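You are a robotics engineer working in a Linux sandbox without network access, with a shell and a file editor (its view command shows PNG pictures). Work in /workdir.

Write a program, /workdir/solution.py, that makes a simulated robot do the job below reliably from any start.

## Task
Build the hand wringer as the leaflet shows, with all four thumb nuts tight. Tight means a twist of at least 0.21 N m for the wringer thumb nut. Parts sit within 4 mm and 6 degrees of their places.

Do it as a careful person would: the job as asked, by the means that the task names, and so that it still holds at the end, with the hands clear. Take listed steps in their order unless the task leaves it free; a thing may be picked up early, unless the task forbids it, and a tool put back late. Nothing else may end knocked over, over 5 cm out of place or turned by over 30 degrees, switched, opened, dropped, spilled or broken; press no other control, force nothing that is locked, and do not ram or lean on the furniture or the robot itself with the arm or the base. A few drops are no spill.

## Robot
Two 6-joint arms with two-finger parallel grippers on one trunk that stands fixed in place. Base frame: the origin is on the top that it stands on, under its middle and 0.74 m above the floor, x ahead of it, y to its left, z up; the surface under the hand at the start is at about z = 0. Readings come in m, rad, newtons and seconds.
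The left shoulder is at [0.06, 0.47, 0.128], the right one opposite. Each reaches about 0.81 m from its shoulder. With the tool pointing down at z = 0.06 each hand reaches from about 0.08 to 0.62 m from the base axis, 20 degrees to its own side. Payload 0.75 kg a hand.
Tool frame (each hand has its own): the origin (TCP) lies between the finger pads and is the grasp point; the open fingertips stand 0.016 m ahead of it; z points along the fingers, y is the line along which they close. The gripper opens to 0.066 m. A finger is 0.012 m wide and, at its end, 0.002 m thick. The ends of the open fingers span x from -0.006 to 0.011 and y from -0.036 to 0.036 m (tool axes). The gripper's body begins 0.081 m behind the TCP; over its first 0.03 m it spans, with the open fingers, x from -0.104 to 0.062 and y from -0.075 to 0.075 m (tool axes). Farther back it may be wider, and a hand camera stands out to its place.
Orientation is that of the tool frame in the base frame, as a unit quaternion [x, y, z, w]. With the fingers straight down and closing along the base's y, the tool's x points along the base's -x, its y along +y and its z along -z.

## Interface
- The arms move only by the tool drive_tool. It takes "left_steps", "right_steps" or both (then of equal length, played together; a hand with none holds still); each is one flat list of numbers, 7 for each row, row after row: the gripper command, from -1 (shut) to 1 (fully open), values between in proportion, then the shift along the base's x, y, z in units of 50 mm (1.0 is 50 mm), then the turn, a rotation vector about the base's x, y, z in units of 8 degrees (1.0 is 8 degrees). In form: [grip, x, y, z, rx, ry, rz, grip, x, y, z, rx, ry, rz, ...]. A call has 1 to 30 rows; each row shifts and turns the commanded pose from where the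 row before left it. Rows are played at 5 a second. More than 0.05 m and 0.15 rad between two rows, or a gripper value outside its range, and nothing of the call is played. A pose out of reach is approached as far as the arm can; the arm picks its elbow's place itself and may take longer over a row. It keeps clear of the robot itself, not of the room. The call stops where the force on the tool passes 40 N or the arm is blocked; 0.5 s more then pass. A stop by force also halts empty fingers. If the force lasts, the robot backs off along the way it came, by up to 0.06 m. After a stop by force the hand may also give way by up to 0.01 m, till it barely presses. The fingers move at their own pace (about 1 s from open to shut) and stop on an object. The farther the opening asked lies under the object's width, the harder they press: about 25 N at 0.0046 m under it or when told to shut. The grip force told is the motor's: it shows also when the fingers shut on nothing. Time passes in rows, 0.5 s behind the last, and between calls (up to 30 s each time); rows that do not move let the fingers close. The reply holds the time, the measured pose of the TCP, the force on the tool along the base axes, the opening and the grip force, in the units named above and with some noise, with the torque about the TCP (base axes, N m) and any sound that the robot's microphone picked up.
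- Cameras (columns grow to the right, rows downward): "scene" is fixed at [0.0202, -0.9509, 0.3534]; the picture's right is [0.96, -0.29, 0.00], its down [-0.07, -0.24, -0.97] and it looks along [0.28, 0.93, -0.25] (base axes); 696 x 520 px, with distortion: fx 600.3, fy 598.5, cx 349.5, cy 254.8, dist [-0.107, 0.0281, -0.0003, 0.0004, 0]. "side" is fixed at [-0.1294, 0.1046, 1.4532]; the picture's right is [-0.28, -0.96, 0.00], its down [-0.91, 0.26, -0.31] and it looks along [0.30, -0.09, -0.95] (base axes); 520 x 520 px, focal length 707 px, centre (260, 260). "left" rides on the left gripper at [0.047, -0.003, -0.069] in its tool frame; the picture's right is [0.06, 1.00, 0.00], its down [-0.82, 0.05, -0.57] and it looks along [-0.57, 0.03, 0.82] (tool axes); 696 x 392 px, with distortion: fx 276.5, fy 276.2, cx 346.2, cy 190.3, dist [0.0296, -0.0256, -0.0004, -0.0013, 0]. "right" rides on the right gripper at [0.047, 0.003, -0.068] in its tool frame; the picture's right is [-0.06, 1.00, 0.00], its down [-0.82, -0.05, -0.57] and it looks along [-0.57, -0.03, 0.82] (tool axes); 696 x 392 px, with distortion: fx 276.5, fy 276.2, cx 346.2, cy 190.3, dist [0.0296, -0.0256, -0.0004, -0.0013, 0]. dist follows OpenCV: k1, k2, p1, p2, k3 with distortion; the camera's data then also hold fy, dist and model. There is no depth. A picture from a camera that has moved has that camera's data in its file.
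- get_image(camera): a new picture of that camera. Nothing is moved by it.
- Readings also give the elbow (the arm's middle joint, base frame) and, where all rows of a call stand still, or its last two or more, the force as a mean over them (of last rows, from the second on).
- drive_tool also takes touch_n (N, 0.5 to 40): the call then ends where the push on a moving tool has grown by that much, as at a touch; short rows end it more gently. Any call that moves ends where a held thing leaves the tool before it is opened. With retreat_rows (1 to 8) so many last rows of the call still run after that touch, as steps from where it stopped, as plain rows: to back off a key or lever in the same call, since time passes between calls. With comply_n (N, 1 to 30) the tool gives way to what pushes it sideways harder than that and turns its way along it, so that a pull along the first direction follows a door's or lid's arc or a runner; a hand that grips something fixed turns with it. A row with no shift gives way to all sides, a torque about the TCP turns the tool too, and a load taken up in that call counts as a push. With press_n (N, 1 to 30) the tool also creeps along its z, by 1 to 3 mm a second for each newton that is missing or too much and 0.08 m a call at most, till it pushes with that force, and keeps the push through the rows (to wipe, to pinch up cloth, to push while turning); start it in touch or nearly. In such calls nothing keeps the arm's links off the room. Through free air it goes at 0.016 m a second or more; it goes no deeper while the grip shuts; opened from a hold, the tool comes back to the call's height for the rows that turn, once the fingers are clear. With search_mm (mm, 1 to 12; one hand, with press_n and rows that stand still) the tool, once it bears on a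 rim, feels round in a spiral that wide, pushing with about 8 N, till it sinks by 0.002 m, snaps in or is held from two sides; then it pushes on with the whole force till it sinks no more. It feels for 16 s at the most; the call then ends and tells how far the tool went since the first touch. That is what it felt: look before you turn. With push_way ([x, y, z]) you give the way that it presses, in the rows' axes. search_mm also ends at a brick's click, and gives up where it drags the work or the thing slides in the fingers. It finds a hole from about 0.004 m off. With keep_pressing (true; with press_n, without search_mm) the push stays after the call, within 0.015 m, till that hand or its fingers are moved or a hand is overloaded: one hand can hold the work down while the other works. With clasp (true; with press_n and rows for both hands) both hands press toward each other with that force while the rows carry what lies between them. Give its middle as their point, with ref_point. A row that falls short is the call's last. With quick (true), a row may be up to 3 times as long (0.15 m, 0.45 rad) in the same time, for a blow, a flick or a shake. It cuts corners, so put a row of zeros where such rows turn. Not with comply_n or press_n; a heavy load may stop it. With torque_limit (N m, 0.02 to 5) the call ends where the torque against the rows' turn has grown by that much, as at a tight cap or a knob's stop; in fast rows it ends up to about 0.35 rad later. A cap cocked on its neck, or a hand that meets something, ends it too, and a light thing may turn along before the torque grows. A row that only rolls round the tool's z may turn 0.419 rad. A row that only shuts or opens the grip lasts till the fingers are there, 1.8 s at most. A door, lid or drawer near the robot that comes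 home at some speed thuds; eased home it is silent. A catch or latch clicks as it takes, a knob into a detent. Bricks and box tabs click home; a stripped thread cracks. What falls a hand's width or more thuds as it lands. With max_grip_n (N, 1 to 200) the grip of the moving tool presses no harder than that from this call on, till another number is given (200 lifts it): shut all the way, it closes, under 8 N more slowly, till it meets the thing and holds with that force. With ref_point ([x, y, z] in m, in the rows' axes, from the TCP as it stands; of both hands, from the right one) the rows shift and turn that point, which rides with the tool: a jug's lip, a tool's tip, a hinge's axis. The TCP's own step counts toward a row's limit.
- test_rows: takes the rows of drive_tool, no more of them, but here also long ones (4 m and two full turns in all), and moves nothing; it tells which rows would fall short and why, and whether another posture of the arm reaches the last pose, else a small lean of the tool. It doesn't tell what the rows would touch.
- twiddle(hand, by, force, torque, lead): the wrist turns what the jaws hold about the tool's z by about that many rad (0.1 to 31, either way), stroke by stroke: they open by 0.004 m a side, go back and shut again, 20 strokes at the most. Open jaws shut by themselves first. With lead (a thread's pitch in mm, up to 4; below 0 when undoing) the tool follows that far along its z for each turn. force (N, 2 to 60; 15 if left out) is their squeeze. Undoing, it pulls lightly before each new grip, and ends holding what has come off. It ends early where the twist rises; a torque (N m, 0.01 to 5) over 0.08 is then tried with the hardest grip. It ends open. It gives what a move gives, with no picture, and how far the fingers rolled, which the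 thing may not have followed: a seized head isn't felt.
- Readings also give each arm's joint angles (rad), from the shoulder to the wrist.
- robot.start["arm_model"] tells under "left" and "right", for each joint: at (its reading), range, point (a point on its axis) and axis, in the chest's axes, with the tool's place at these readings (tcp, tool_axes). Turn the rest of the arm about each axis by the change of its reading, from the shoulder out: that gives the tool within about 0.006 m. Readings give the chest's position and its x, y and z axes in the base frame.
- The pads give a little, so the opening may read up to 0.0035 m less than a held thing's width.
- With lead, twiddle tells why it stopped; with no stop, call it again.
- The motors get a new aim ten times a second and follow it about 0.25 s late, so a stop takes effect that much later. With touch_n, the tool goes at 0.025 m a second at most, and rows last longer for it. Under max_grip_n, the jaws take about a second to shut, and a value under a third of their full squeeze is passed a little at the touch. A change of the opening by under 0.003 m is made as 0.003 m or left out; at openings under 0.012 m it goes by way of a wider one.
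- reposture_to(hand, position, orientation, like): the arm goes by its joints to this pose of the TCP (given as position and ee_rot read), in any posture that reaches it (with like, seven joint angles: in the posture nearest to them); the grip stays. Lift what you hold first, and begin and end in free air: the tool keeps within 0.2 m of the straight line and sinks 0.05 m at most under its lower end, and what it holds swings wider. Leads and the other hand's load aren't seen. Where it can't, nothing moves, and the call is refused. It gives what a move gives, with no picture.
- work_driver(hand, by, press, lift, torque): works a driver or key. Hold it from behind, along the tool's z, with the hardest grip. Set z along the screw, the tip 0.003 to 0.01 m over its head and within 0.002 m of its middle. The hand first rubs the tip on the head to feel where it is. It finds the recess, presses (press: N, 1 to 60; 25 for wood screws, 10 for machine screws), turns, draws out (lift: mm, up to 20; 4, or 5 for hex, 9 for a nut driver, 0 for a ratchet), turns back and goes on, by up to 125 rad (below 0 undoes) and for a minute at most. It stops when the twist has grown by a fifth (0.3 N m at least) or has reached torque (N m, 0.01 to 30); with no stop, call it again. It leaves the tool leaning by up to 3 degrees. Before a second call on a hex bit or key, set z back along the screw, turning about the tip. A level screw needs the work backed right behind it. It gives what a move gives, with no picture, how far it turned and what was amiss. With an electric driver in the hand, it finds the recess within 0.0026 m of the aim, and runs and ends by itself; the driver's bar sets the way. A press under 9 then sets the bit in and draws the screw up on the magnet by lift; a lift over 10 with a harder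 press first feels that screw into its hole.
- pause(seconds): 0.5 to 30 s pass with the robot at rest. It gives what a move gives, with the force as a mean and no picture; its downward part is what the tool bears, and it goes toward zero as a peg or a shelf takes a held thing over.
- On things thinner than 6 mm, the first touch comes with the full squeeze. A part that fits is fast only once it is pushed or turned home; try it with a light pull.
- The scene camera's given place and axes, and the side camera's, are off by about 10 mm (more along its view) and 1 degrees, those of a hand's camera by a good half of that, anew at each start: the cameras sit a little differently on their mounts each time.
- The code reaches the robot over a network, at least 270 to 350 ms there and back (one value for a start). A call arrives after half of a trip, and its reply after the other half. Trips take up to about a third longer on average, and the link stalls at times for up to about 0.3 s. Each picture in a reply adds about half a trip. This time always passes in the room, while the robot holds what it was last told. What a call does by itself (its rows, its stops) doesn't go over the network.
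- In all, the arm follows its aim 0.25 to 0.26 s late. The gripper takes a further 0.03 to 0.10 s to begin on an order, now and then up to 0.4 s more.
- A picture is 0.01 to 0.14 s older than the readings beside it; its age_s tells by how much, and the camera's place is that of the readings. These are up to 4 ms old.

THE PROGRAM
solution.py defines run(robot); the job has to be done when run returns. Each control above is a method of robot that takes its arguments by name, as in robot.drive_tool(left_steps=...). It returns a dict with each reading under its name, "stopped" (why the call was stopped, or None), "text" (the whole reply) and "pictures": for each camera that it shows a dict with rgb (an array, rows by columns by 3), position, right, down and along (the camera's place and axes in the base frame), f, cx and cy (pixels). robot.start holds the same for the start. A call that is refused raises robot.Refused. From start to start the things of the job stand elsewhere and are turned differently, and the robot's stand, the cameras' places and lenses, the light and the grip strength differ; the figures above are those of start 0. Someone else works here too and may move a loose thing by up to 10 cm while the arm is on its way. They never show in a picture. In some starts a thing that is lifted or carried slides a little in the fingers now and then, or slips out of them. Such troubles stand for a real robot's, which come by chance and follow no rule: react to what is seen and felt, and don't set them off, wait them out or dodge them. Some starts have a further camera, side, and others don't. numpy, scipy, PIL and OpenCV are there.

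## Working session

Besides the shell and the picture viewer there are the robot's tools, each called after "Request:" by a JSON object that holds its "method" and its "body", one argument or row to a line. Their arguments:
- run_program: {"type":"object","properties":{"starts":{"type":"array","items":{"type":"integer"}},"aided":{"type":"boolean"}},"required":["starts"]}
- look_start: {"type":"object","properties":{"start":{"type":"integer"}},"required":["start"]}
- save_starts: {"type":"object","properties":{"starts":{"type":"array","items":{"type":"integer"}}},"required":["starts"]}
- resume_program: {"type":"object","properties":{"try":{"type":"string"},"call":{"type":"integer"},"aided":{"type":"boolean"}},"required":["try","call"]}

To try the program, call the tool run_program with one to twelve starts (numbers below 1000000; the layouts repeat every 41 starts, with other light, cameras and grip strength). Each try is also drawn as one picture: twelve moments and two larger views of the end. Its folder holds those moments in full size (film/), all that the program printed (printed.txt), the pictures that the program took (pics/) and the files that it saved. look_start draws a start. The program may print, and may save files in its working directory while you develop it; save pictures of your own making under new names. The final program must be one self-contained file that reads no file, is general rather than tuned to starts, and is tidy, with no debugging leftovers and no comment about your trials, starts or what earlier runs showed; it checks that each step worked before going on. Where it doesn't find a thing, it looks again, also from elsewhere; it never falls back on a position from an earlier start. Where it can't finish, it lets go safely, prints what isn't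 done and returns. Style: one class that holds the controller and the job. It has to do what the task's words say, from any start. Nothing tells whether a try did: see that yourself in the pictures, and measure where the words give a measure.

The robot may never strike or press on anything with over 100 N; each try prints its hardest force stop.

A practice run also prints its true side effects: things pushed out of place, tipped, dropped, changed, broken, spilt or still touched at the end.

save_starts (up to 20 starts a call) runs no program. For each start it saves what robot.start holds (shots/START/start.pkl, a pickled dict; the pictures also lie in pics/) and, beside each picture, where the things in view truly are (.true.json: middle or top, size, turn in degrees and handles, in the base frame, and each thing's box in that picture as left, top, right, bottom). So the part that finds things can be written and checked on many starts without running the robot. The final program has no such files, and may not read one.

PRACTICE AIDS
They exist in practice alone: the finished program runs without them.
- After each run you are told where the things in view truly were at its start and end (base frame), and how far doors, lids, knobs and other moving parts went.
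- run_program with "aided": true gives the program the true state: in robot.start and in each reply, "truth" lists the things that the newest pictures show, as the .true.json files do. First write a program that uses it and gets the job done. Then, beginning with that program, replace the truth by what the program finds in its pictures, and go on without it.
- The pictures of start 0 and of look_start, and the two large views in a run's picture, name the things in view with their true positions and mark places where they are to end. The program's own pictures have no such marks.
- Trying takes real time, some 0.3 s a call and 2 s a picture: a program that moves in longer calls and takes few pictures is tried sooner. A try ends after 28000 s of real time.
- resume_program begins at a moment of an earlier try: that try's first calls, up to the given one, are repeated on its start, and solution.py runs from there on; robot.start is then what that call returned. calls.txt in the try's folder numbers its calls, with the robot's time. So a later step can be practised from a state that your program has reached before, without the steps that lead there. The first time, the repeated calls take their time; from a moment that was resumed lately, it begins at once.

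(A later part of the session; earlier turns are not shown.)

```bash
cd /workdir && cat src/k_find.py && cat src/h_parts.py
```

```text
# ---------------------------------------------------------------- finding things in pictures

SURE, DOUBTFUL = 0.64, 0.5


def tints_of(rgb):
    """Redness, yellowness and lightness, as logarithms."""
    red, green, blue = np.moveaxis(np.log(rgb + 6), -1, 0)
    return np.stack([red - green, green - blue, green], -1)


def mat_tints(views, station):
    grid = carry(station, [(x, y, 0) for x in np.arange(-0.22, 0.09, 0.01) for y in np.arange(-0.4, 0.4, 0.01)])
    seen = [(view, project(view, grid)) for view in views]
    return np.median(np.concatenate([tints_of(sample(view.rgb, pixels[falls_on(view.usable, pixels)]))
                                     for view, pixels in seen]), axis=0)


def likeness_of(view, colour):
    """How much each pixel looks like one of the parts' colours, judged against the mat as this camera shows it."""
    if not hasattr(view, 'colours'):
        red, yellow, light = np.moveaxis(tints_of(view.rgb) - view.arm.mat.astype(np.float32), -1, 0)
        scarlet, brass = ramp(red - 0.3 * yellow, 0.3, 0.5), ramp(yellow - red, 0.16, 0.34)
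        shade = cv2.blur(np.dstack([light * view.usable, view.usable]), (int(view.focal[0] * 0.4),) * 2)
        bright = ramp(light - shade[..., 0] / (shade[..., 1] + 1e-3), 0.03, 0.25)
        brown = ramp(red - 0.6 * yellow, 0.05, 0.11) * (1 - scarlet)
        glaring = ramp(view.rgb[..., 0], 222, 238) * ramp(red, -0.04, 0)
        view.colours = {'red': scarlet, 'brown': brown, 'green': ramp(-red, 0.15, 0.3),
                        'brass': np.maximum(brass, ramp(view.rgb[..., 1], 238, 250)) * ramp(red, -0.3, -0.15),
                        'tan': np.maximum(ramp(red, 0.04, 0.11), glaring) * (1 - scarlet) * (1 - brass) * (1 - 0.8 * brown),
                        'cream': bright * ramp(-red, -0.09, -0.04) * ramp(red, -0.2, -0.13),
                        'white': ramp(-yellow, 0.02, 0.08) * ramp(light, -0.9, -0.3)}
        view.colours['cream and red'] = np.maximum(view.colours['cream'], scarlet)
    return view.colours[colour] * view.usable


def search_station(view, pose, reach):
    likeness = likeness_of(view, 'green')
    for slide, yaws in ((reach, (-10, -5, 0, 5, 10)), (0.02, (-2, 0, 2))):
        pose, score = max((match_shape(view, STATION, frame(pose[:3, 3], yawed(yaw) @ pose[:3, :3]), likeness, slide)
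                           for yaw in yaws), key=lambda each: each[1])
    return pose, score


def fit_station(view, pose, covers=()):
    """The best of several fits, since the base's many parallel edges can catch a single one."""
    belief, scatter = firmness(20, 4), np.random.default_rng(0).normal(0, [4 * MM] * 3 + [0.02] * 3, (6, 6))
    best = max((fit_pose(view, STATION, pose, belief, covers, reach) for reach in (5, 16)), key=lambda fit: fit.support)
    for step in scatter:
        best = max(best, fit_pose(view, STATION, nudged(best.pose, step), belief, covers, 8), key=lambda fit: fit.support)
    return best


def fit_standing(view, shape, pose, covers):
    """The fit of a shape that has slid about on the mat, from many starts round a pose and round the best match of colour."""
    slides = np.arange(-6, 7) * 4 * MM
    steps = [np.r_[x, y, 0, 0, 0, np.radians(yaw)] for x, y, yaw in product(slides, slides, np.arange(-9, 10, 1.5))]
    starts = [start for rough in (pose, search_station(view, pose, 0.1)[0])
              for start in likeliest(view, shape, np.array([nudged(rough, step) for step in steps]), rough, covers, 3)]
    return max((fit_pose(view, shape, start, firmness((6, 6, 1.5), (0.25, 0.25, 2)), covers, 8) for start in starts),
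               key=lambda fit: fit.support)


def grounded(station, shape, pose):
    """The pose raised or lowered till the shape rests on the table, the mat (not on its very edge) or the rollers' cradles."""
    x, y, z = carry(inverse(station) @ pose, probes_of(shape)).T
    floor = np.where(np.min([x - MAT.low[0], MAT.high[0] - x, MAT.high[1] - abs(y)], axis=0) > 3.5 * MM, 0, -MAT_TOP)
    floor[(abs(abs(x + 0.14) - 0.04) < 0.015) & (abs(abs(y - 0.29) - 0.096) < 0.003)] = CRADLE_SEAT
    return shifted(pose, Z * (floor - z).max())


def covers_of(view, things, pose, radius):
    """Those things that may hide something of this size at this pose."""
    def spread(centre, size):
        return np.degrees(np.arcsin(min(1, size / np.linalg.norm(centre - eye))))

    eye, found = view.pose[:3, 3], []
    for each in things:
        centre, size = carry(each.pose, (each.shape.low + each.shape.high) / 2), radius_of(each.shape)
        if angle_between(centre - eye, pose[:3, 3] - eye) < spread(centre, size) + spread(pose[:3, 3], radius):
            found.append(each)
    return found


def is_overturned(view, kind, pose):
    """Whether a near view shows the rim of a nut's hub on the face that is taken for the plain one."""
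    eye = carry(inverse(pose), view.pose[:3, 3])
    return (kind is NUT and np.linalg.norm(eye) < 0.17 and angle_between(eye, Z) < 55
            and fit_pose(view, HUB_RIM, pose, firmness((1, 1, 2), 1), reach=3.5).support > 0.48)


def rated(view, kind, fit):
    """The fit with a rating of how well edges and colour bear it out."""
    def likeness_within(shape, colour):
        inner = (silhouette(view, shape, fit.pose) > 0) & view.usable
        outer = (cv2.dilate(inner.view(np.uint8), np.ones((7, 7))) > inner) & view.usable
        return [likeness_of(view, colour)[area].sum() / max(area.sum(), 20) for area in (inner, outer)]

    within, around = likeness_within(kind.shape, kind.colour)
    marked = min(within, likeness_within(*kind.mark)[0]) if kind.mark else within
    fit.rating = (fit.support + 0.15 * (within - around)) * min(1, 2.5 * marked) * min(1, 0.45 + fit.share)
    return fit


def fit_lying(view, kind, station, pose, covers, reach=6):
    """Fits a part that rests on the ground; it counts as level unless a slight slant fits clearly better."""
    for width in (reach, 3.5):
        fit = fit_pose(view, kind.shape, pose, firmness((15, 15, 1.5), (12, 12, 20)), covers, width,
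                       grounded(station, kind.shape, pose))
        pose = fit.pose
    ups = kind.rest_ups @ pose[:3, :3].T
    up = ups[ups[:, 2].argmax()]
    if angle_between(up, Z) < 10:
        pose = grounded(station, kind.shape, frame(pose[:3, 3], swing(up, Z) @ pose[:3, :3]))
        level = fit_pose(view, kind.shape, pose, firmness((15, 15, 1), (0.15, 0.15, 20)), covers, 5)
        fit = level if level.support > fit.support - 0.06 else fit
    return rated(view, kind, fit)


def search_part(view, kind, station, spot, reach, things):
    """The best fit of a kind of part within reach of a spot, however it lies.

    Beside the mat, where the wood has the colour of some parts, the edges alone get a second go."""
    def matches(picture, poses, slide, trust):
        likeness = trust * likeness_of(picture, kind.colour)
        found = [match_shape(picture, kind.shape, grounded(station, kind.shape, pose), likeness, slide) for pose in poses]
        return [pose for pose, _ in sorted(found, key=lambda each: -each[1])]

    radius, rough, fits = radius_of(kind.shape), view, []
    while radius * rough.focal[0] > 45 * np.linalg.norm(spot - view.pose[:3, 3]):
        rough = halved(rough)
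    covers, place = covers_of(view, things, frame(spot), radius + reach), carry(inverse(station), spot)
    is_well_on_mat = np.all((place > MAT.low + radius)[:2] & (place < MAT.high - radius)[:2])
    for trust in (1, 0):
        for pose in matches(rough, frame(spot, kind.attitudes), reach, trust)[:4]:
            pose = matches(view, [frame(pose[:3, 3], yawed(yaw) @ pose[:3, :3]) for yaw in (-5, 0, 5)], 0.008, trust)[0]
            fits.append(fit_lying(view, kind, station, pose, covers))
        best = max(fits, key=lambda fit: fit.rating)
        if best.rating > SURE or is_well_on_mat:
            break
    return best


def rating_in_all(views, kind, station, pose, things):
    """The mean rating of a pose over the views that show the most of it, from nearest by."""
    def shown(view):
        return visible_edges(view, kind.shape, pose).share ** 2 / np.linalg.norm(view.pose[:3, 3] - pose[:3, 3])

    views = sorted(views, key=shown)[-3:]
    fits = [fit_lying(view, kind, station, pose, covers_of(view, things, pose, radius_of(kind.shape)), 4) for view in views]
    weights = [(shown(view) * fit.share) ** 2 + 1e-9 for view, fit in zip(views, fits)]
    return np.average([fit.rating for fit in fits], weights=weights)


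def hunting_ground(view, kind, station, things, near):
    """Where a view shows the table, free of known things, and how much each spot there hints at a kind of part."""
    small = halved(view)
    ground = point_at_height(small, np.dstack(np.indices(small.usable.shape)[::-1]), 0.02)
    x, y, _ = np.moveaxis(carry(inverse(station), ground), -1, 0)
    distance = np.linalg.norm(ground - view.pose[:3, 3], axis=-1)
    free = small.usable & (x > -0.36) & (x < 0.25) & (abs(y) < 0.58) & (distance < 0.42)
    for each in things:
        free &= cv2.dilate(silhouette(small, each.shape, each.pose), np.ones((5, 5))) == 0
    field = cv2.pyrDown(edge_field(view)) * free[..., None]
    layers = np.dstack([field, np.linalg.norm(field, axis=-1), likeness_of(small, kind.colour) * free])
    size = int(min(radius_of(kind.shape), 0.07) * small.focal[0] / view.pose[2, 3]) | 1
    layers = cv2.blur(cv2.blur(layers, (size, size)), (size, size))
    varied = np.maximum(layers[..., 2] - 0.85 * np.linalg.norm(layers[..., :2], axis=-1), 0)
    favour = 1 - distance + (0 if near is None else 2 * np.exp(-np.sum((ground - near)[..., :2] ** 2, axis=-1) / 0.05 ** 2))
    favour *= 1 + (x > MAT.low[0] + 0.02) * (x < MAT.high[0] - 0.02) * (abs(y) < MAT.high[1] - 0.02)
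    return Record(view=view, ground=ground, hints=layers[..., 3] * np.sqrt(varied) * favour * free)


def hunt(views, kind, station, things, count, near=None):
    """Fits of up to so many parts of a kind that the views show besides the known things."""
    grounds, fits = [hunting_ground(view, kind, station, things, near) for view in views], []
    radius = radius_of(kind.shape)
    for attempt in range(2 * count + len(views) + 2):
        best = max(grounds, key=lambda each: each.hints.max())
        if best.hints.max() < 0.04 or sum(fit.rating > SURE for fit in fits) >= count:
            break
        spot = best.ground.reshape(-1, 3)[best.hints.argmax()]
        if attempt < 2 and near is not None and np.linalg.norm(spot - near) < radius:
            fit = search_part(best.view, kind, station, near, 0.02, things)
        else:
            fit = search_part(best.view, kind, station, spot, 0.7 * radius + 0.005, things)
        for each in grounds:
            each.hints[np.linalg.norm(each.ground - spot, axis=-1) < 0.7 * min(radius, 0.06)] *= 0 if each is best else 0.6
        if fit.rating > DOUBTFUL:
            fit.rating = rating_in_all(views, kind, station, fit.pose, things)
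        if fit.rating > DOUBTFUL:
            rivals = [each for each in fits if overlap(kind.shape, fit.pose, each.pose)]
            if all(fit.rating > each.rating for each in rivals):
                fits = [each for each in fits if all(each is not rival for rival in rivals)] + [fit]
            for each in grounds if fit.rating > SURE else [best]:
                each.hints *= cv2.dilate(silhouette(halved(each.view), kind.shape, fit.pose), np.ones((5, 5))) == 0
    return sorted(fits, key=lambda fit: -fit.rating)[:count]


def overlap(shape, pose, other):
    return np.mean(distance_to(shape, carry(inverse(other) @ pose, probes_of(shape))) < 1 * MM) > 0.1


def aligned(kind, pose, reference):
    """Of the poses that look the same, the one nearest to a reference."""
    variants = pose @ kind.symmetries
    pose = variants[np.einsum('nij,ij->n', variants[:, :3, :3], reference[:3, :3]).argmax()]
    if kind.spin is None:
        return pose
    return frame(pose[:3, 3], swing(reference[:3, :3] @ kind.spin, pose[:3, :3] @ kind.spin) @ reference[:3, :3])


def flattening(view, point, share):
    """A view that shows what lies at a point flattened by a share between the fingers, which close across the picture."""
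    scale = 1 - share * np.array([1, -0.15])
    centre = view.centre + (1 - scale) * (project(view, point) - view.centre)
    return Record(**{**vars(view), 'focal': view.focal * scale, 'centre': centre})


def fit_held(view, kind, tool, held, covers):
    """Fits a part in the fingers. The farther it would have slid or swung on the pads, the better it has to fit."""
    radius, pads, believed = radius_of(kind.shape), carry(tool, PAD), tool @ held
    view = flattening(view, believed[:3, 3], kind.squash)
    swings = np.linspace(-0.45, 0.45, 2 * int(max(0.45 * radius / (2 * MM), 4)) + 1)
    steps = np.arange(-5, 6) * 2 * MM
    slides = np.array(list(product([0] if kind.ledge else steps, [0], steps))) @ tool[:3, :3].T
    swung = np.array([frame(pads, turn(tool[:3, 1] * angle)) @ shifted(believed, -pads) for angle in swings])
    starts = likeliest(view, kind.shape, shifted(swung[:, None], slides).reshape(-1, 4, 4), believed, covers, 3)
    near, wide = (firmness((0.1 if kind.ledge else slide, 0.7, slide),
                           np.array([1.5, swung, 1.5]) * min(1, 0.04 / radius), tool[:3, :3])
                  for slide, swung in ((0.5, 1.5), (2.5, 6)))
    fits = [fit_pose(view, kind.shape, believed, near, covers, 5)]
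    fits += [fit_pose(view, kind.shape, start, wide, covers, 8) for start in (believed, *starts)]

    def merit(fit):
        slid, swung = gap_between(believed, fit.pose)
        return fit.support - 0.05 * (fit is not fits[0]) - 6 * slid - 0.002 * swung

    return max(fits, key=merit)
# ---------------------------------------------------------------- the wringer and its parts (mm)
# The station's frame lies on the mat under the middle of the wringer's base: x to the rear, y along the rollers.

ROD_X, ROD_Y, ROD_TOP = 28.0, 98.4, 166.4
ROD_PLACES = [(x, y) for y in (ROD_Y, -ROD_Y) for x in (ROD_X, -ROD_X)]
PLATE_TOP, PEDESTAL_TOP = 14.6, 55.8
NUT_LOOSE, NUT_TIGHT, NUT_ABOVE_BAR = 162.0, 154.3, 163.0
CRADLE_SEAT = 36 * MM
PAD = np.array([3, 0, 9]) * MM
FULL_OPENING = 66 * MM


def bearing_block(y, bottom, top, lower_notch, upper_notch):
    return [(-40, -5.8, y - 10, y + 10, bottom, top), (5.8, 40, y - 10, y + 10, bottom, top),
            (-5.8, 5.8, y - 10, y + 10, bottom + lower_notch, top - upper_notch)]


def bores(places, levels, radius=4.6):
    return [((x, y, level), radius) for x, y in places for level in levels]


STATION = make_shape(
    [(-60, 60, -121.3, 121.3, 0, PLATE_TOP), (-63.8, -60, -50.2, 50.2, 5.5, PLATE_TOP),
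     (-47.3, -44.9, -59.8, 59.8, PLATE_TOP, 17.2), (44.9, 47.3, -59.8, 59.8, PLATE_TOP, 17.2),
     *bearing_block(ROD_Y, PLATE_TOP, PEDESTAL_TOP, 0, 5.6), *bearing_block(-ROD_Y, PLATE_TOP, PEDESTAL_TOP, 0, 5.6)],
    [((x, y, (PEDESTAL_TOP + 165) / 2), 2, 3.9, 165 - PEDESTAL_TOP) for x, y in ROD_PLACES],
    rings=bores(ROD_PLACES, [145.3], 3.9) + bores(ROD_PLACES, [ROD_TOP], 2.95), spacing=5)
MAT = make_shape([(-235, 100, -430, 430, -9, 0)], spacing=10)
FIXTURES = make_shape([(x - 17, x + 17, y - 7, y + 7, 0, 44) for x in (-180, -100) for y in (194, 386)],
                      [((-100, -200 - 55 * k, 4), 2, 4, 8) for k in range(4)], spacing=4)
LEAFLET = make_shape([(0, 5, -215, 215, 0, 310)], spacing=30)
LEAFLET_POSE = frame((0.105, 0, -MAT_TOP), turn(Y * np.radians(29.5)))
ROBOT_FEET = make_shape([], [((0, 0, 250), 2, 60, 500)] + [((60, y, z), 2, radius, length) for y in (470, -470)
                                                           for z, radius, length in ((70, 90, 140), (110, 112, 100))], spacing=30)
WALLS = make_shape([(0, 700, 660, 665, 0, 500), (0, 700, -665, -660, 0, 500), (700, 705, -660, 660, 0, 500)], spacing=50)
UNSEEN_CLUTTER = make_shape([(150, 700, -600, 600, 185, 195), (580, 590, -600, 600, 195, 330)], spacing=50)

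FINGER = [(-3, 11.5, 0, 4, 10, 16), (-6, 12.5, 0, 7.5, 3, 10), (-9, 14, 0, 12, -7, 3), (-14, 17, 1, 18, -20, -7),
          (-21, 22, 3, 23, -36, -20), (-27, 27, 4, 27, -79, -36)]
PALM = make_shape([(-23, 23, -76, 76, -102, -79), (23, 64, -14, 14, -102, -80), (40, 64, -14, 14, -80, -66),
                   (-104, -60, -22, 22, -135, -104), (-112, -23, -22, 22, -150, -114), (-35, 35, -35, 35, -220, -102)],
                  spacing=50)
PALM_CORNERS = [(64, 14, -66), (-104, 22, -104), (-112, 22, -114)]
FOREARM = make_shape([], [((0, 0, -140), 2, 40, 340)], spacing=50)


@cache
def fingers_at(width_mm):
    return make_shape([(x0, x1, *sorted((side * (y0 + width_mm / 2), side * (y1 + width_mm / 2))), z0, z1)
                       for x0, x1, y0, y1, z0, z1 in FINGER for side in (-1, 1)], spacing=50)


def spins(axis, count, flip=None):
    """Turns about an axis in equal steps; with flip, each also after a half turn about that second axis."""
    turns = [turn(axis * 2 * np.pi * k / count) for k in range(count)]
    return frame(axes=np.array(turns + ([] if flip is None else [each @ turn(flip * np.pi) for each in turns])))


def grasps_about(closing, approach, width, points, pitches, shallower=(0,), cost=0.0):
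    """Grasps across a width: pads on one of the points (or short of it), the approach pitched about the closing line."""
    found = []
    for point, pitch, short, side in product(np.array(points, float), pitches, shallower, (1, -1)):
        z = turn(closing * np.radians(pitch)) @ approach
        axes = np.c_[np.cross(side * closing, z), side * closing, z]
        found.append(Record(pose=frame((point - short * z) * MM - axes @ PAD, axes), width=width * MM,
                            cost=cost + 0.1 * short + np.linalg.norm(point - points[0]) / 40))
    return found


def distinct(rotations, symmetries):
    """Those rotations of a part that differ by more than one of its symmetries."""
    kept = []
    for each in rotations:
        if not kept or np.einsum('aij,bij->ab', np.array(kept), each @ symmetries[:, :3, :3]).max() < 2.97:
            kept.append(each)
    return np.array(kept)


def make_kind(name, shape, colour, symmetries, grasps, places, way_in, squeeze=200, rests=(Z,), leans=(), mass=0.03,
              mark=None, usual=None, ledge=0, squash=0.0):
    """A kind of part. Its rests and leans are directions in it that may point up; its way in leads to its places.

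    Its ledge is how deep it goes in between the pedestals, and its squash the share by which the fingers flatten it."""
    def turned(ups, step):
        return distinct([yawed(yaw) @ (swing(up, Z) if up @ Z > -0.9 else turn(X * np.pi))
                         for up in ups for yaw in range(0, 360, step)], symmetries)

    return Record(name=name, shape=shape, colour=colour, symmetries=symmetries, grasps=grasps, squeeze=squeeze, mass=mass,
                  places=frame(np.array(places) * MM), way_in=np.array(way_in) * MM, rests=turned(rests, 30),
                  attitudes=turned(rests + leans, 15 if radius_of(shape) > 0.03 else 30), mark=mark, usual=usual,
                  rest_ups=np.concatenate([symmetries[:, :3, :3] @ up for up in rests]),
                  is_large=radius_of(shape) > 0.06, ledge=ledge * MM, squash=squash,
                  spin=unit(rotvec_of(symmetries[1])) if len(symmetries) > 4 else None)


def over_rods(bottom):
    return [(0, 0, ROD_TOP - bottom + 18), (0, 0, ROD_TOP - bottom + 6)]


NEAR_UPRIGHT = (0, 7.5, -7.5, 15, -15, 22.5, -22.5, 30, -30, 37.5, -37.5, 45, -45)
ALL_ROUND = NEAR_UPRIGHT + tuple(range(60, 301, 15))
ROLLER = [((0, 0, 0), 1, 19.9, 138.6), ((0, 0, 0), 1, 9, 174)]
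WHEEL = ((0, -132, 0), 1, 28.5, 12)
BLOCK_BORES = [(-ROD_X, 0), (ROD_X, 0)]

PAN = make_kind(
    'drip pan',
    make_shape([(-41.6, 41.6, -85.1, 85.1, -8.5, -7), (-41.6, -40.2, -85.1, 85.1, -7, 6.9), (40.2, 41.6, -85.1, 85.1, -7, 6.9),
                (-40.2, 40.2, -85.1, -83.7, -7, 6.9), (-40.2, 40.2, 83.7, 85.1, -7, 6.9)],
               [((x, 0, 6.9), 1, 1.6, 168) for x in (-40.9, 40.9)] + [((0, y, 6.9), 0, 1.6, 81) for y in (-84.4, 84.4)],
               spacing=4),
    'white', spins(Z, 2), grasps_about(X, -Z, 3, [(41, y, 4.5) for y in (0, 8, -8, 16, -16, 24, -24)], np.arange(-24, 25, 4)),
    [(-1.1, 0, PLATE_TOP + 8.5)], [(-105, 0, 58), (0, 0, 58), (0, 0, 51)], ledge=PEDESTAL_TOP - PLATE_TOP)
DRIVE_ROLLER = make_kind(
    'drive roller', make_shape([], ROLLER + [((0, -10, 0), 1, 5, 244), WHEEL], spacing=4),
    'cream and red', spins(Y, 24), grasps_about(X, -Z, 40, [(0, -26, -2)], NEAR_UPRIGHT),
    [(0, 0, 55.2)], [(0, 0, 132), (0, 0, 17)], ledge=7.5, mark=(make_shape([], [WHEEL]), 'red'), usual=(-0.1, 0.29, 0.04))
TALL_BLOCK = make_kind(
    'tall bearing block', make_shape(bearing_block(0, -20.3, 20.3, 5.5, 5.5), [], bores(BLOCK_BORES, (-20.3, 20.3))),
    'tan', spins(Z, 2, X),
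    grasps_about(Y, -Z, 20, [(0, 0, 0), (14, 0, 0), (-14, 0, 0)], NEAR_UPRIGHT + (60, -60, 75, -75, 90), (4, 8, 12))
    + grasps_about(Y, -Z, 20, [(30, 0, 8), (-30, 0, 8)], (0, 15, -15, 30, -30, 45, -45, 60, -60), (0, 5), 0.9)
    + grasps_about(Z, -Y, 41, [(15, 0, 0), (-15, 0, 0)], NEAR_UPRIGHT + (60, -60, 75, -75, 90), (0, 4), 0.5),
    [(0, y, 76.3) for y in (ROD_Y, -ROD_Y)], over_rods(PEDESTAL_TOP), rests=(Z, X, Y))
PRESSURE_ROLLER = make_kind(
    'pressure roller', make_shape([], ROLLER + [((0, 0, 0), 1, 5, 224)], spacing=4),
    'cream', spins(Y, 24, Z), grasps_about(X, -Z, 40, [(0, 0, -2)], NEAR_UPRIGHT),
    [(0, 0, 96.3)], [(0, 0, 91), (0, 0, 17)], ledge=7.5, usual=(-0.18, 0.29, 0.04))
SHORT_BLOCK = make_kind(
    'short bearing block', make_shape(bearing_block(0, -9.8, 9.8, 5.4, 0), [], bores(BLOCK_BORES, (-9.8, 9.8))),
    'brown', spins(Z, 2),
    grasps_about(Y, -Z, 20, [(0, 0, 0), (14, 0, 0), (-14, 0, 0)], ALL_ROUND, (1, 4, 7))
    + grasps_about(Y, -Z, 20, [(30, 0, 0), (-30, 0, 0)], (0, 15, -15, 30, -30, 45, -45, 60, -60), (1, 4), 0.9)
    + grasps_about(Z, -Y, 20, [(15, 0, 0), (-15, 0, 0)], range(0, 360, 15), (1, 4), 0.5),
    [(0, y, 106.8) for y in (ROD_Y, -ROD_Y)], over_rods(96.8), rests=(Z, X, Y, -Z))
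BUFFER = make_kind(
    'rubber buffer',
    make_shape([], [((0, 0, 0), 2, 8.9, 17.6), ((0, 0, 0), 2, 4.6, 19.6)], bores([(0, 0)], (-9.8, 9.8)), spacing=2),
    'red', spins(Z, 24, X), grasps_about(Y, -Z, 18, [(0, 0, 0)], NEAR_UPRIGHT + (60, -60, 75, -75, 90), (1, 3, 5)),
    [(x, y, 126.8) for x, y in ROD_PLACES], over_rods(116.8), squeeze=3.5, squash=0.055, rests=(Z, X), leans=(unit(X + 1.5 * Z),))
YOKE = make_kind(
    'yoke', make_shape([(-40, 40, 85.6, 111, -9.7, -0.3), (-40, 40, -111, -85.6, -9.7, -0.3),
                        (-14.8, 14.8, -85.6, 85.6, -9.2, 9.2)], [], bores(ROD_PLACES, (-9.7, -0.3)), spacing=4),
    'green', spins(Z, 2), grasps_about(X, -Z, 30, [(0, 0, 0), (0, 12, 0), (0, -12, 0)], NEAR_UPRIGHT, (1, 4)),
    [(0, 0, 146.8)], over_rods(136.8))
NUT = make_kind(
    'thumb nut', make_shape([], [((0, 0, 2), 2, 13.5, 11), ((0, 0, -5.5), 2, 8, 4)],
                            bores([(0, 0)], (-7.5, 7.5), 4.25), spacing=2),
    'brass', spins(Z, 24), grasps_about(Y, -Z, 27.5, [(0, 0, 2)], ALL_ROUND, (0, 2, 4))
    + grasps_about(Y, -Z, 27.5, [(0, 0, 2)], (142.5, 150, -150, -142.5), (5.7, 7)),
    [(x, y, NUT_LOOSE) for x, y in ROD_PLACES], over_rods(NUT_LOOSE - 7.5), rests=(Z, X, -Z),
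    leans=(unit(X + 2 * Z), unit(X + 0.8 * Z)))
HUB_RIM = make_shape([], [((0, 0, 0), 2, 0.1, 0.1)], rings=bores([(0, 0)], [7.5], 8), spacing=2)
NUT_OVERTURNED = frame(4 * MM * Z, turn(X * np.pi))
LEAFLET_ORDER = (PAN, DRIVE_ROLLER, TALL_BLOCK, PRESSURE_ROLLER, SHORT_BLOCK, BUFFER, YOKE, NUT)
```

```bash
cd /workdir && cat dev.py && cat /tmp/n11.py && cat build.sh && head -c 1500 /tmp/sol_dev.py | head -5; tail -20 /tmp/sol_dev.py
```

```text
"""dev helpers used from a throw-away solution.py"""
import vis
from vis import *
import time,os,copy,traceback
NAME={k.name:k for k in LEAFLET_ORDER}; NAME['wringer yoke']=YOKE; NAME['wringer thumb nut']=NUT
def log(*a): print(*a,file=open('log.txt','a'))
def mm(v): return (np.asarray(v)*1e3).round(1)
def st6(a,b):
    e=step_between(a,b); return '%s %s'%(mm(e[:3]),np.degrees(e[3:]).round(1))
def loadall(f):
    f=open(f,'rb'); M=[]
    while True:
        try: M.append(pickle.load(f))
        except EOFError: return M
def mark(view,label,name,pose): pickle.dump((view.n,label,name,pose),open('fits.pkl','ab'))
_fh=vis.fit_held
def _fit_held(view,kind,tool,held,*a):
    f=_fh(view,kind,tool,held,*a); d=st6(held,aligned(kind,inverse(tool)@f.pose,held)) if gap_between(held,inverse(tool)@f.pose)[0]>5e-5 else 'same'
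    log('  grip v%d%s %.2f share %.2f'%(view.n,view.arm.hand[0],f.support,f.share),d,tru(view,kind,f.pose))
    mark(view,'held %.2f'%f.support,kind.name,view.pose0@inverse(view.pose)@f.pose); return f
def tru(view,kind,P):
    T=[t for t in view.truth or [] if NAME.get(t['name']) is kind]
    if not T: return ''
    c=carry(P,(kind.shape.low+kind.shape.high)/2); t=min(T,key=lambda t:np.linalg.norm(np.array(t['centre'])-c)); return 'T%s t%d'%(mm(np.array(t['centre'])-c),t['tilt'])
vis.fit_held=_fit_held
class Dev(Wringer):
    n=0; calls=0; mats=None
    def read(self,reply):
        self.last=reply; return super().read(reply) if 'left_position' in reply else reply
    def follow(self,arm,path,trust=.5,**o):
        un=arm.is_unsure
        super().follow(arm,path,trust,**o)
        e=step_between(linkage(arm,path[-1]).tool,arm.read)
        log('     %s t=%.0f #%d n%d err'%(arm.hand[0],self.last['t'],self.calls,len(path)),mm(e[:3]),mm(arm.joints-path[-1]),np.array(self.last[arm.hand+'_force']),'w%.1f'%(arm.width*1e3),'U'*un)
    def drive(self,arm,rows,**o):
        r=super().drive(arm,rows,**o); self.calls+=1
        if r.get('t',0)>self.until: raise RuntimeError('time up')
        t=r.get('text',''); extra=[l for l in t.split('\n') if l.strip() and 'joints allow a turn' not in l and 'head pan' not in l and not l.startswith(('stops so far','t:','left_','right_','chest','stopped'))]
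        if r['stopped'] or extra: log('  !! #%d'%self.calls,r['stopped'],extra)
        return r
    def set_opening(self,arm,opening,**o):
        super().set_opening(arm,opening,**o); log('     %s open %.1f -> w%.1f f%.1f'%(arm.hand[0],opening*1e3,arm.width*1e3,self.last[arm.hand+'_finger_force']))
    def snap(self,arm):
        r=self.robot.get_image(camera=arm.hand); self.truth=r.get('truth'); pic=r['pictures'][arm.hand]
        view=make_view(pic); view.arm,view.stated,view.reading,view.width=arm,view.pose,arm.read,arm.width; self.located(view)
        self.n+=1; self.calls+=1; view.n=self.n; log('     view',self.n,'crept',mm(true_tool(arm,view.joints)[:3,3]-self.tool(arm)[:3,3])); arm.joints=view.joints; self.view=view; view.pose0=view.pose; view.truth=self.truth
        pic=dict(pic); pic['rgb']=cv2.imencode('.jpg',pic['rgb'],[1,97,cv2.IMWRITE_JPEG_SAMPLING_FACTOR,cv2.IMWRITE_JPEG_SAMPLING_FACTOR_444])[1]
        pickle.dump(dict(pic=pic,hand=arm.hand,joints=view.joints,width=arm.width,pose=view.pose,tool=true_tool(arm,view.joints),truth=self.truth,station=self.station,mat=arm.mat,n=self.n,
              parts=[(p.kind.name,p.pose,p.is_fitted) for p in self.parts],held=arm.held and (arm.held.part.kind.name,arm.held.pose)),open('view%03d.pkl'%self.n,'wb'))
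        return view
    def examine(self,view,part,reach):
        b=part.pose; ok=super().examine(view,part,reach)
        if reach or not ok or gap_between(b,part.pose)[0]>.004:
            f=rated(view,part.kind,fit_pose(view,part.shape,part.pose,firmness(.01,.01),covers_of(view,self.things(part),part.pose,radius_of(part.shape)),2))
            log('  examine v%d'%view.n,part.kind.name,ok,'%.2f'%f.rating,st6(b,part.pose)); mark(view,'exam %.2f %s'%(f.rating,ok),part.kind.name,part.pose)
        return ok
    def confirm(self,view,part):
        b=part.pose; ok=super().confirm(view,part)
        f=fit_pose(view,part.shape,part.pose,firmness(.01,.01),covers_of(view,self.things(part),part.pose,radius_of(part.shape)),2)
        log('  confirm v%d'%view.n,part.kind.name,ok,'%.2f'%f.support,st6(b,part.pose)); mark(view,'conf %.2f %s'%(f.support,ok),part.kind.name,part.pose); return ok
    def collect(self,views,kind):
        n=len(self.parts); super().collect(views,kind)
        for p in self.parts[n:]: log(' found',p.kind.name,mm(p.pose[:3,3]),'up',p.pose[2,:3].round(2))
    def choose(self,parts,goals):
        t=time.process_time(); p=super().choose(parts,goals)
        if p.cost<np.inf: T=p.part.pose@p.grasp; log(' plan',p.part.kind.name,p.arm.hand,'cost %.2f'%p.cost,mm(p.part.pose[:3,3]),'up',p.part.pose[2,:3].round(2),'lean %.0f'%angle_between(T[:3,2],-Z),'w%.0f'%(p.width*1e3),'cpu %.1f'%(time.process_time()-t))
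        return p
    def is_in_place(self,arm,part):
        ok=super().is_in_place(arm,part); v=self.view
        f=fit_pose(v,part.shape,part.pose,firmness((2,2,1.5),1),[Record(shape=STATION,pose=self.base)]+[e for e in self.fitted() if e is not part],5)
        log('  inplace v%d'%v.n,ok,'%.2f share %.2f'%(f.support,f.share),st6(part.pose,f.pose),tru(v,part.kind,part.pose)); mark(v,'inplace %.2f'%f.support,part.kind.name,v.pose0@inverse(v.pose)@f.pose)
        if not ok: log('NOTE notinplace')
        return ok
    def calibrate_hands(self): super().calibrate_hands(); log(' bias',*[mm(a.bias) for a in self.arms]); self.save('cal')
    def locate_base(self):
        b=self.base; super().locate_base(); log('NOTE base',st6(b,self.base).replace(' ',''))
    def make_room_for(self,part): log('NOTE makeroom',part.kind.name); super().make_room_for(part)
    def places_aside(self,part): log('NOTE aside',part.kind.name.split()[0]); return super().places_aside(part)
    def take_aim(self,arm,hover):
        s=super().take_aim(arm,hover); T=self.tool_for(arm,hover)
        log('  aim v%d'%self.n,st6(hover,s@inverse(self.base)@hover),'lean %.0f'%angle_between(T[:3,2],-Z),'off',mm(self.tool(arm)[:3,3]-T[:3,3])); mark(self.view,'aim','station',s); return s
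    def entry(self,f,arm,target,h,*a):
        log('  entry',st6(shifted(target,h*Z),self.tool(arm)@arm.held.pose))
        ok=f(arm,target,*a); log('  lowered',ok,st6(target,self.tool(arm)@arm.held.pose)); return ok
    def slip_on(self,arm,target,height): return self.entry(super().slip_on,arm,target,height,height)
    def tip_in(self,arm,target,reach): return self.entry(super().tip_in,arm,target,arm.held.part.kind.way_in[-1][2],reach)
    def feel_about(self,arm,pose):
        b=st6(pose,self.tool(arm)@arm.held.pose); super().feel_about(arm,pose); log('  FEEL',b,'->',st6(pose,self.tool(arm)@arm.held.pose))
    def put_down(self,arm,target,way):
        log('  relay to',mm(target[:3,3]),'up',target[2,:3].round(2),'lean %.0f'%angle_between(self.tool_for(arm,target)[:3,2],-Z)); super().put_down(arm,target,way)
    def enter(self,arm,over):
        self.pecks=self.calls; ok=super().enter(arm,over); log('  entered',bool(ok),st6(shifted(over,-(ok or 16*MM)*Z),self.tool(arm)@arm.held.pose),'calls',self.calls-self.pecks); return ok
    def wind(self,arm,stroke,torque,slowness=1):
        r=super().wind(arm,stroke,torque,slowness); a=(heading(linkage(arm,stroke[0]).tool[:3,1])-heading(arm.read[:3,1])+20)%360-20
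        log('  WIND n%d lim %.2f'%(len(stroke),torque),r,'ang %.0f f%.0f'%(a,self.last[arm.hand+'_finger_force']),self.last[arm.hand+'_torque']); return r
    def nut_truth(self,tag,nut):
        log('NOTE',tag); T=[t for t in self.truth or [] if NAME.get(t['name']) in (NUT,YOKE)]
        log('  NT',tag,'t %.0f'%self.last['t'],mm(nut.pose[:3,3]),[(tuple(mm(t['centre']).round().astype(int).tolist()),t.get('yaw')) for t in T])
    def spin_down(self,nut): self.setbacks=0; self.save('spin'); super().spin_down(nut); self.nut_truth('spun',nut)
    def tighten(self,nut): self.setbacks=0; super().tighten(nut); self.nut_truth('tight' if nut.is_tight else 'snug',nut)
    setbacks=0; limit=7; until=9999
    def note(self,e):
        log(' SETBACK',e); self.setbacks+=1
        if not isinstance(e,Setback): log(traceback.format_exc())
        if self.setbacks>=self.limit: raise RuntimeError('too many setbacks')
    def save(self,tag):
        d=dict(calls=self.calls,n=self.n,station=self.station,base=self.base,last_seen=self.last_seen,
               parts=[{**vars(p),'kind':p.kind.name,'shape':None} for p in self.parts],
               arms=[{**vars(a),'held':a.held and ([p is a.held.part for p in self.parts].index(True),a.held.pose,a.held.taken_at)} for a in self.arms])
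        pickle.dump(d,open('state_%s.pkl'%tag,'wb')); log('STATE',tag,'call',self.calls,'t %.0f'%self.last.get('t',0),'cpu %.0f'%time.process_time())
    def install(self,kind,place):
        self.save('%s%d'%(kind.name.split()[0],sum(p.kind is kind and p.is_fitted for p in self.parts))); self.setbacks=0; super().install(kind,place)
def load_state(f,robot=None):
    d=pickle.load(open(f,'rb')); w=Dev.__new__(Dev); w.robot=robot; w.station=d['station']; w.base=d.get('base',w.station); w.last_seen=d['last_seen']; w.n=d['n']; w.calls=d['calls']; w.may_have_shifted=False; w.is_just_located=False; w.shunned=[]; w.misses=Counter(); w.last={}
    w.parts=[Record(**{**p,'kind':NAME[p['kind']],'shape':NAME[p['kind']].shape,'leeway':p.get('leeway',0),'is_tight':False}) for p in d['parts']]
    w.arms=[Record(**a) for a in d['arms']]
    for a in w.arms:
        a.bias=getattr(a,'bias',np.zeros(3))
        if a.held: p=w.parts[a.held[0]]; a.held=Record(part=p,shape=p.shape,pose=a.held[1],taken_at=a.held[2])
    return w
def loadview(f):
    d=pickle.load(open(f,'rb'))
    if d['pic']['rgb'].ndim<3: d['pic']['rgb']=cv2.imdecode(d['pic']['rgb'],1)
    v=make_view(d['pic']); v.pose=d['pose']; mask_fingers(v,d['tool'],d['width']); v.__dict__.update({k:d[k] for k in d if k not in('pic',)}); v.file=f
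    v.arm=Record(hand=v.hand,mat=d.get('mat')); return v
def world_at(run,n,state=None):
    """a Dev as it stood at view n"""
    run=run if 'start' in run else run.replace('_','_start')
    v=loadview(f'/workdir/runs/{run}/view{n:03d}.pkl'); w=load_state(f'/workdir/runs/{run}/state_cal.pkl')
    w.parts=[Record(kind=NAME[k],shape=NAME[k].shape,pose=P,is_fitted=f,leeway=0,is_tight=False) for k,P,f in v.parts]
    A=w.arms[v.hand=='right']; A.joints=v.joints; A.width=v.width; v.arm=A; v.stated=linkage(A,v.joints).tool@A.stated; w.located(v)
    if v.held:
        k=NAME[v.held[0]]; p=min(w.loose(k),key=lambda p:np.linalg.norm(p.pose[:3,3]-v.tool[:3,3])); A.held=Record(part=p,shape=p.shape,pose=v.held[1])
    return w,A,v
def start_no(robot):
    """layout, and whether it is the very start that was saved"""
    import glob
    def key(s): return np.array(sorted(tuple(t['centre']) for t in s['truth'] if 'roller' in t['name'] or 'yoke' in t['name']))
    for d in glob.glob('/workdir/shots/*/start.pkl'):
        s=pickle.load(open(d,'rb'))
        if np.allclose(s['pictures']['scene']['position'],robot.start['pictures']['scene']['position'],atol=1e-5): return int(d.split('/')[-2])
    return -1
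import sys; sys.path.insert(0,'/workdir')
from dev import *
import dev,collections; dev.log=lambda *a:None
R=collections.defaultdict(list)
for d in sorted(glob.glob('runs/02[45]_start*')):
    run=d[5:].replace('start','')
    for n,label,name,pose in loadall(d+'/fits.pkl'):
        kind=NAME.get(name)
        if not label.startswith('inplace') or kind is None: continue
        w,A,v=world_at(run,n)
        v.pose=w.base@inverse(fit_pose(v,STATION,w.base,firmness(2,.25),w.fitted(),5).pose)@v.pose
        nxt=LEAFLET_ORDER[min(7,[k is kind for k in LEAFLET_ORDER].index(True)+1)]
        done=sum(p.kind is kind for p in w.fitted())==len(kind.places)
        for k in [kind]+[nxt]*(done and nxt is not kind):
            for P in w.base@k.places:
                me=[p for p in w.fitted() if p.kind is k and np.linalg.norm(p.pose[:2,3]-P[:2,3])<.01]
                if me and me[0].is_fitted and k is NUT and 'spin' in label: continue
                if np.linalg.norm(v.pose[:3,3]-P[:3,3])>.16+1.3*radius_of(k.shape): continue
                Q=me[0].pose if me else P
                f=rated(v,k,fit_pose(v,k.shape,Q,firmness((2,2,1.5),1),[e for e in w.stack() if not me or e is not me[0]],5))
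                if f.share>.3: R[k.name,bool(me)].append((f.support,f.rating,gap_between(f.pose,Q)[0]*1e3,likeness_of(v,k.colour)[silhouette(v,k.shape,f.pose)>0].mean()))
for key in sorted(R):
    a=np.array(R[key]); q=(2,10,50) if key[1] else (50,90,100)
    ok=(a[:,0]>(.33 if NAME[key[0]].is_large else .46))&(a[:,2]<3.8)
    print(key,len(a),'support',np.percentile(a[:,0],q).round(2),'rating',np.percentile(a[:,1],q).round(2),'colour',np.percentile(a[:,3],q).round(2),'pass now',ok.sum(),'with rating>.5',(ok&(a[:,1]>.5)).sum())
#!/bin/bash
cd /workdir && cat src/[a-y]_*.py > ${1:-solution.py}
import sys; sys.path.insert(0,'/workdir')
from dev import *
def run(robot):
    try:
        w=Dev(robot); w.until=3600
import sys; sys.path.insert(0,'/workdir')
from dev import *
def run(robot):
    try:
        w=Dev(robot); w.until=3600
        w.build(); w.save('end')
    except Exception: log(traceback.format_exc())
```

```bash
cd /workdir; cat runs/026_start87/printed.txt | head -30; cat pl.py ps.py; python pl.py 026_87 0 5000 | sed -n 1,200p | cut -c1-110 | awk 'NR>70 && NR<135'
```

```text
the left arm was stopped: stopped in row 6 (left hand): the held thing left the tool; the commanded pose is now the measured one
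the left arm was stopped: stopped in row 4 (left hand): the held thing left the tool; the commanded pose is now the measured one
no hand can get at a drive roller
the rubber buffer has not stayed in its place
the rubber buffer has shifted too far in the fingers
there is no rubber buffer to be seen
there is no rubber buffer to be seen
there is no rubber buffer to be seen
there is no rubber buffer to be seen
there is no rubber buffer to be seen
there is no rubber buffer to be seen
there is no rubber buffer to be seen
there is no rubber buffer to be seen
there is no rubber buffer to be seen
there is no rubber buffer to be seen
there is no rubber buffer to be seen
there is no rubber buffer to be seen
there is no rubber buffer to be seen
there is no rubber buffer to be seen
there is no rubber buffer to be seen
there is no rubber buffer to be seen
the rubber buffer could not be fitted
Not done: rubber buffer: 1 not fitted; yoke: 1 not fitted; thumb nut: 4 not fitted; thumb nut: 4 not shown to be tight
"""pl.py 026_83 t0 t1: the pictures of an unaided run with the number of drive calls between them"""
import sys,glob,json,numpy as np
run,s=sys.argv[1].split('_'); d='/workdir/runs/%s_start%s'%(run,s); t0,t1=map(float,sys.argv[2:4])
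calls=[l.split() for l in open(d+'/calls.txt') if l[0].isdigit()]
shots=[c for c in calls if c[3]=='get_image']; files=sorted((f for f in glob.glob(d+'/pics/*.png') if not f.split('/')[-1].startswith('000_')),key=lambda f:int(f.split('/')[-1].split('_')[0]))
last=0
for c,f in zip(shots,files):
    if t0<=float(c[1])<=t1:
        j=json.load(open(f[:-4]+'.json')); print('(+%d) %s t%.0f %s'%(int(c[0])-last-1,f.split('/')[-1][:-4].replace('_left','L').replace('_right','R'),float(c[1]),np.round(np.array(j['position'])*1e3).astype(int)),end=' ')
    last=int(c[0])
print('(+%d) end'%(len(calls)-last))
"""list or tile the pictures of an unaided run: ps.py 026_87 t0 t1 [scale] -> /tmp/o.png"""
import sys,glob,json,cv2,numpy as np
run,s=sys.argv[1].split('_'); d='/workdir/runs/%s_start%s'%(run,s); t0,t1=map(float,sys.argv[2:4]); sc=float(sys.argv[4]) if len(sys.argv)>4 else .45
calls=[l.split() for l in open(d+'/calls.txt') if l[0].isdigit()]
shots=[c for c in calls if c[3]=='get_image']; files=sorted((f for f in glob.glob(d+'/pics/*.png') if not f.split('/')[-1].startswith('000_')),key=lambda f:int(f.split('/')[-1].split('_')[0]))
ims=[]
for c,f in zip(shots,files):
    if t0<=float(c[1])<=t1:
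        j=json.load(open(f[:-4]+'.json')); im=cv2.resize(cv2.imread(f),None,fx=sc,fy=sc,interpolation=cv2.INTER_AREA if sc<1 else cv2.INTER_CUBIC)
        cv2.putText(im,'%s #%s t%s'%(f.split('/')[-1][:-4],c[0],c[1]),(2,12),0,.42,(0,255,255),1); ims.append(im)
        print(f.split('/')[-1][:-4],'#'+c[0],c[1],np.round(np.array(j['position'])*1e3).astype(int),end='; ')
n=max(1,int(1700//ims[0].shape[1])); ims+=[0*ims[0]]*(-len(ims)%n)
cv2.imwrite('/tmp/o.png',np.vstack([np.hstack(ims[i:i+n]) for i in range(0,len(ims),n)])); print(len(shots),len(files))
```

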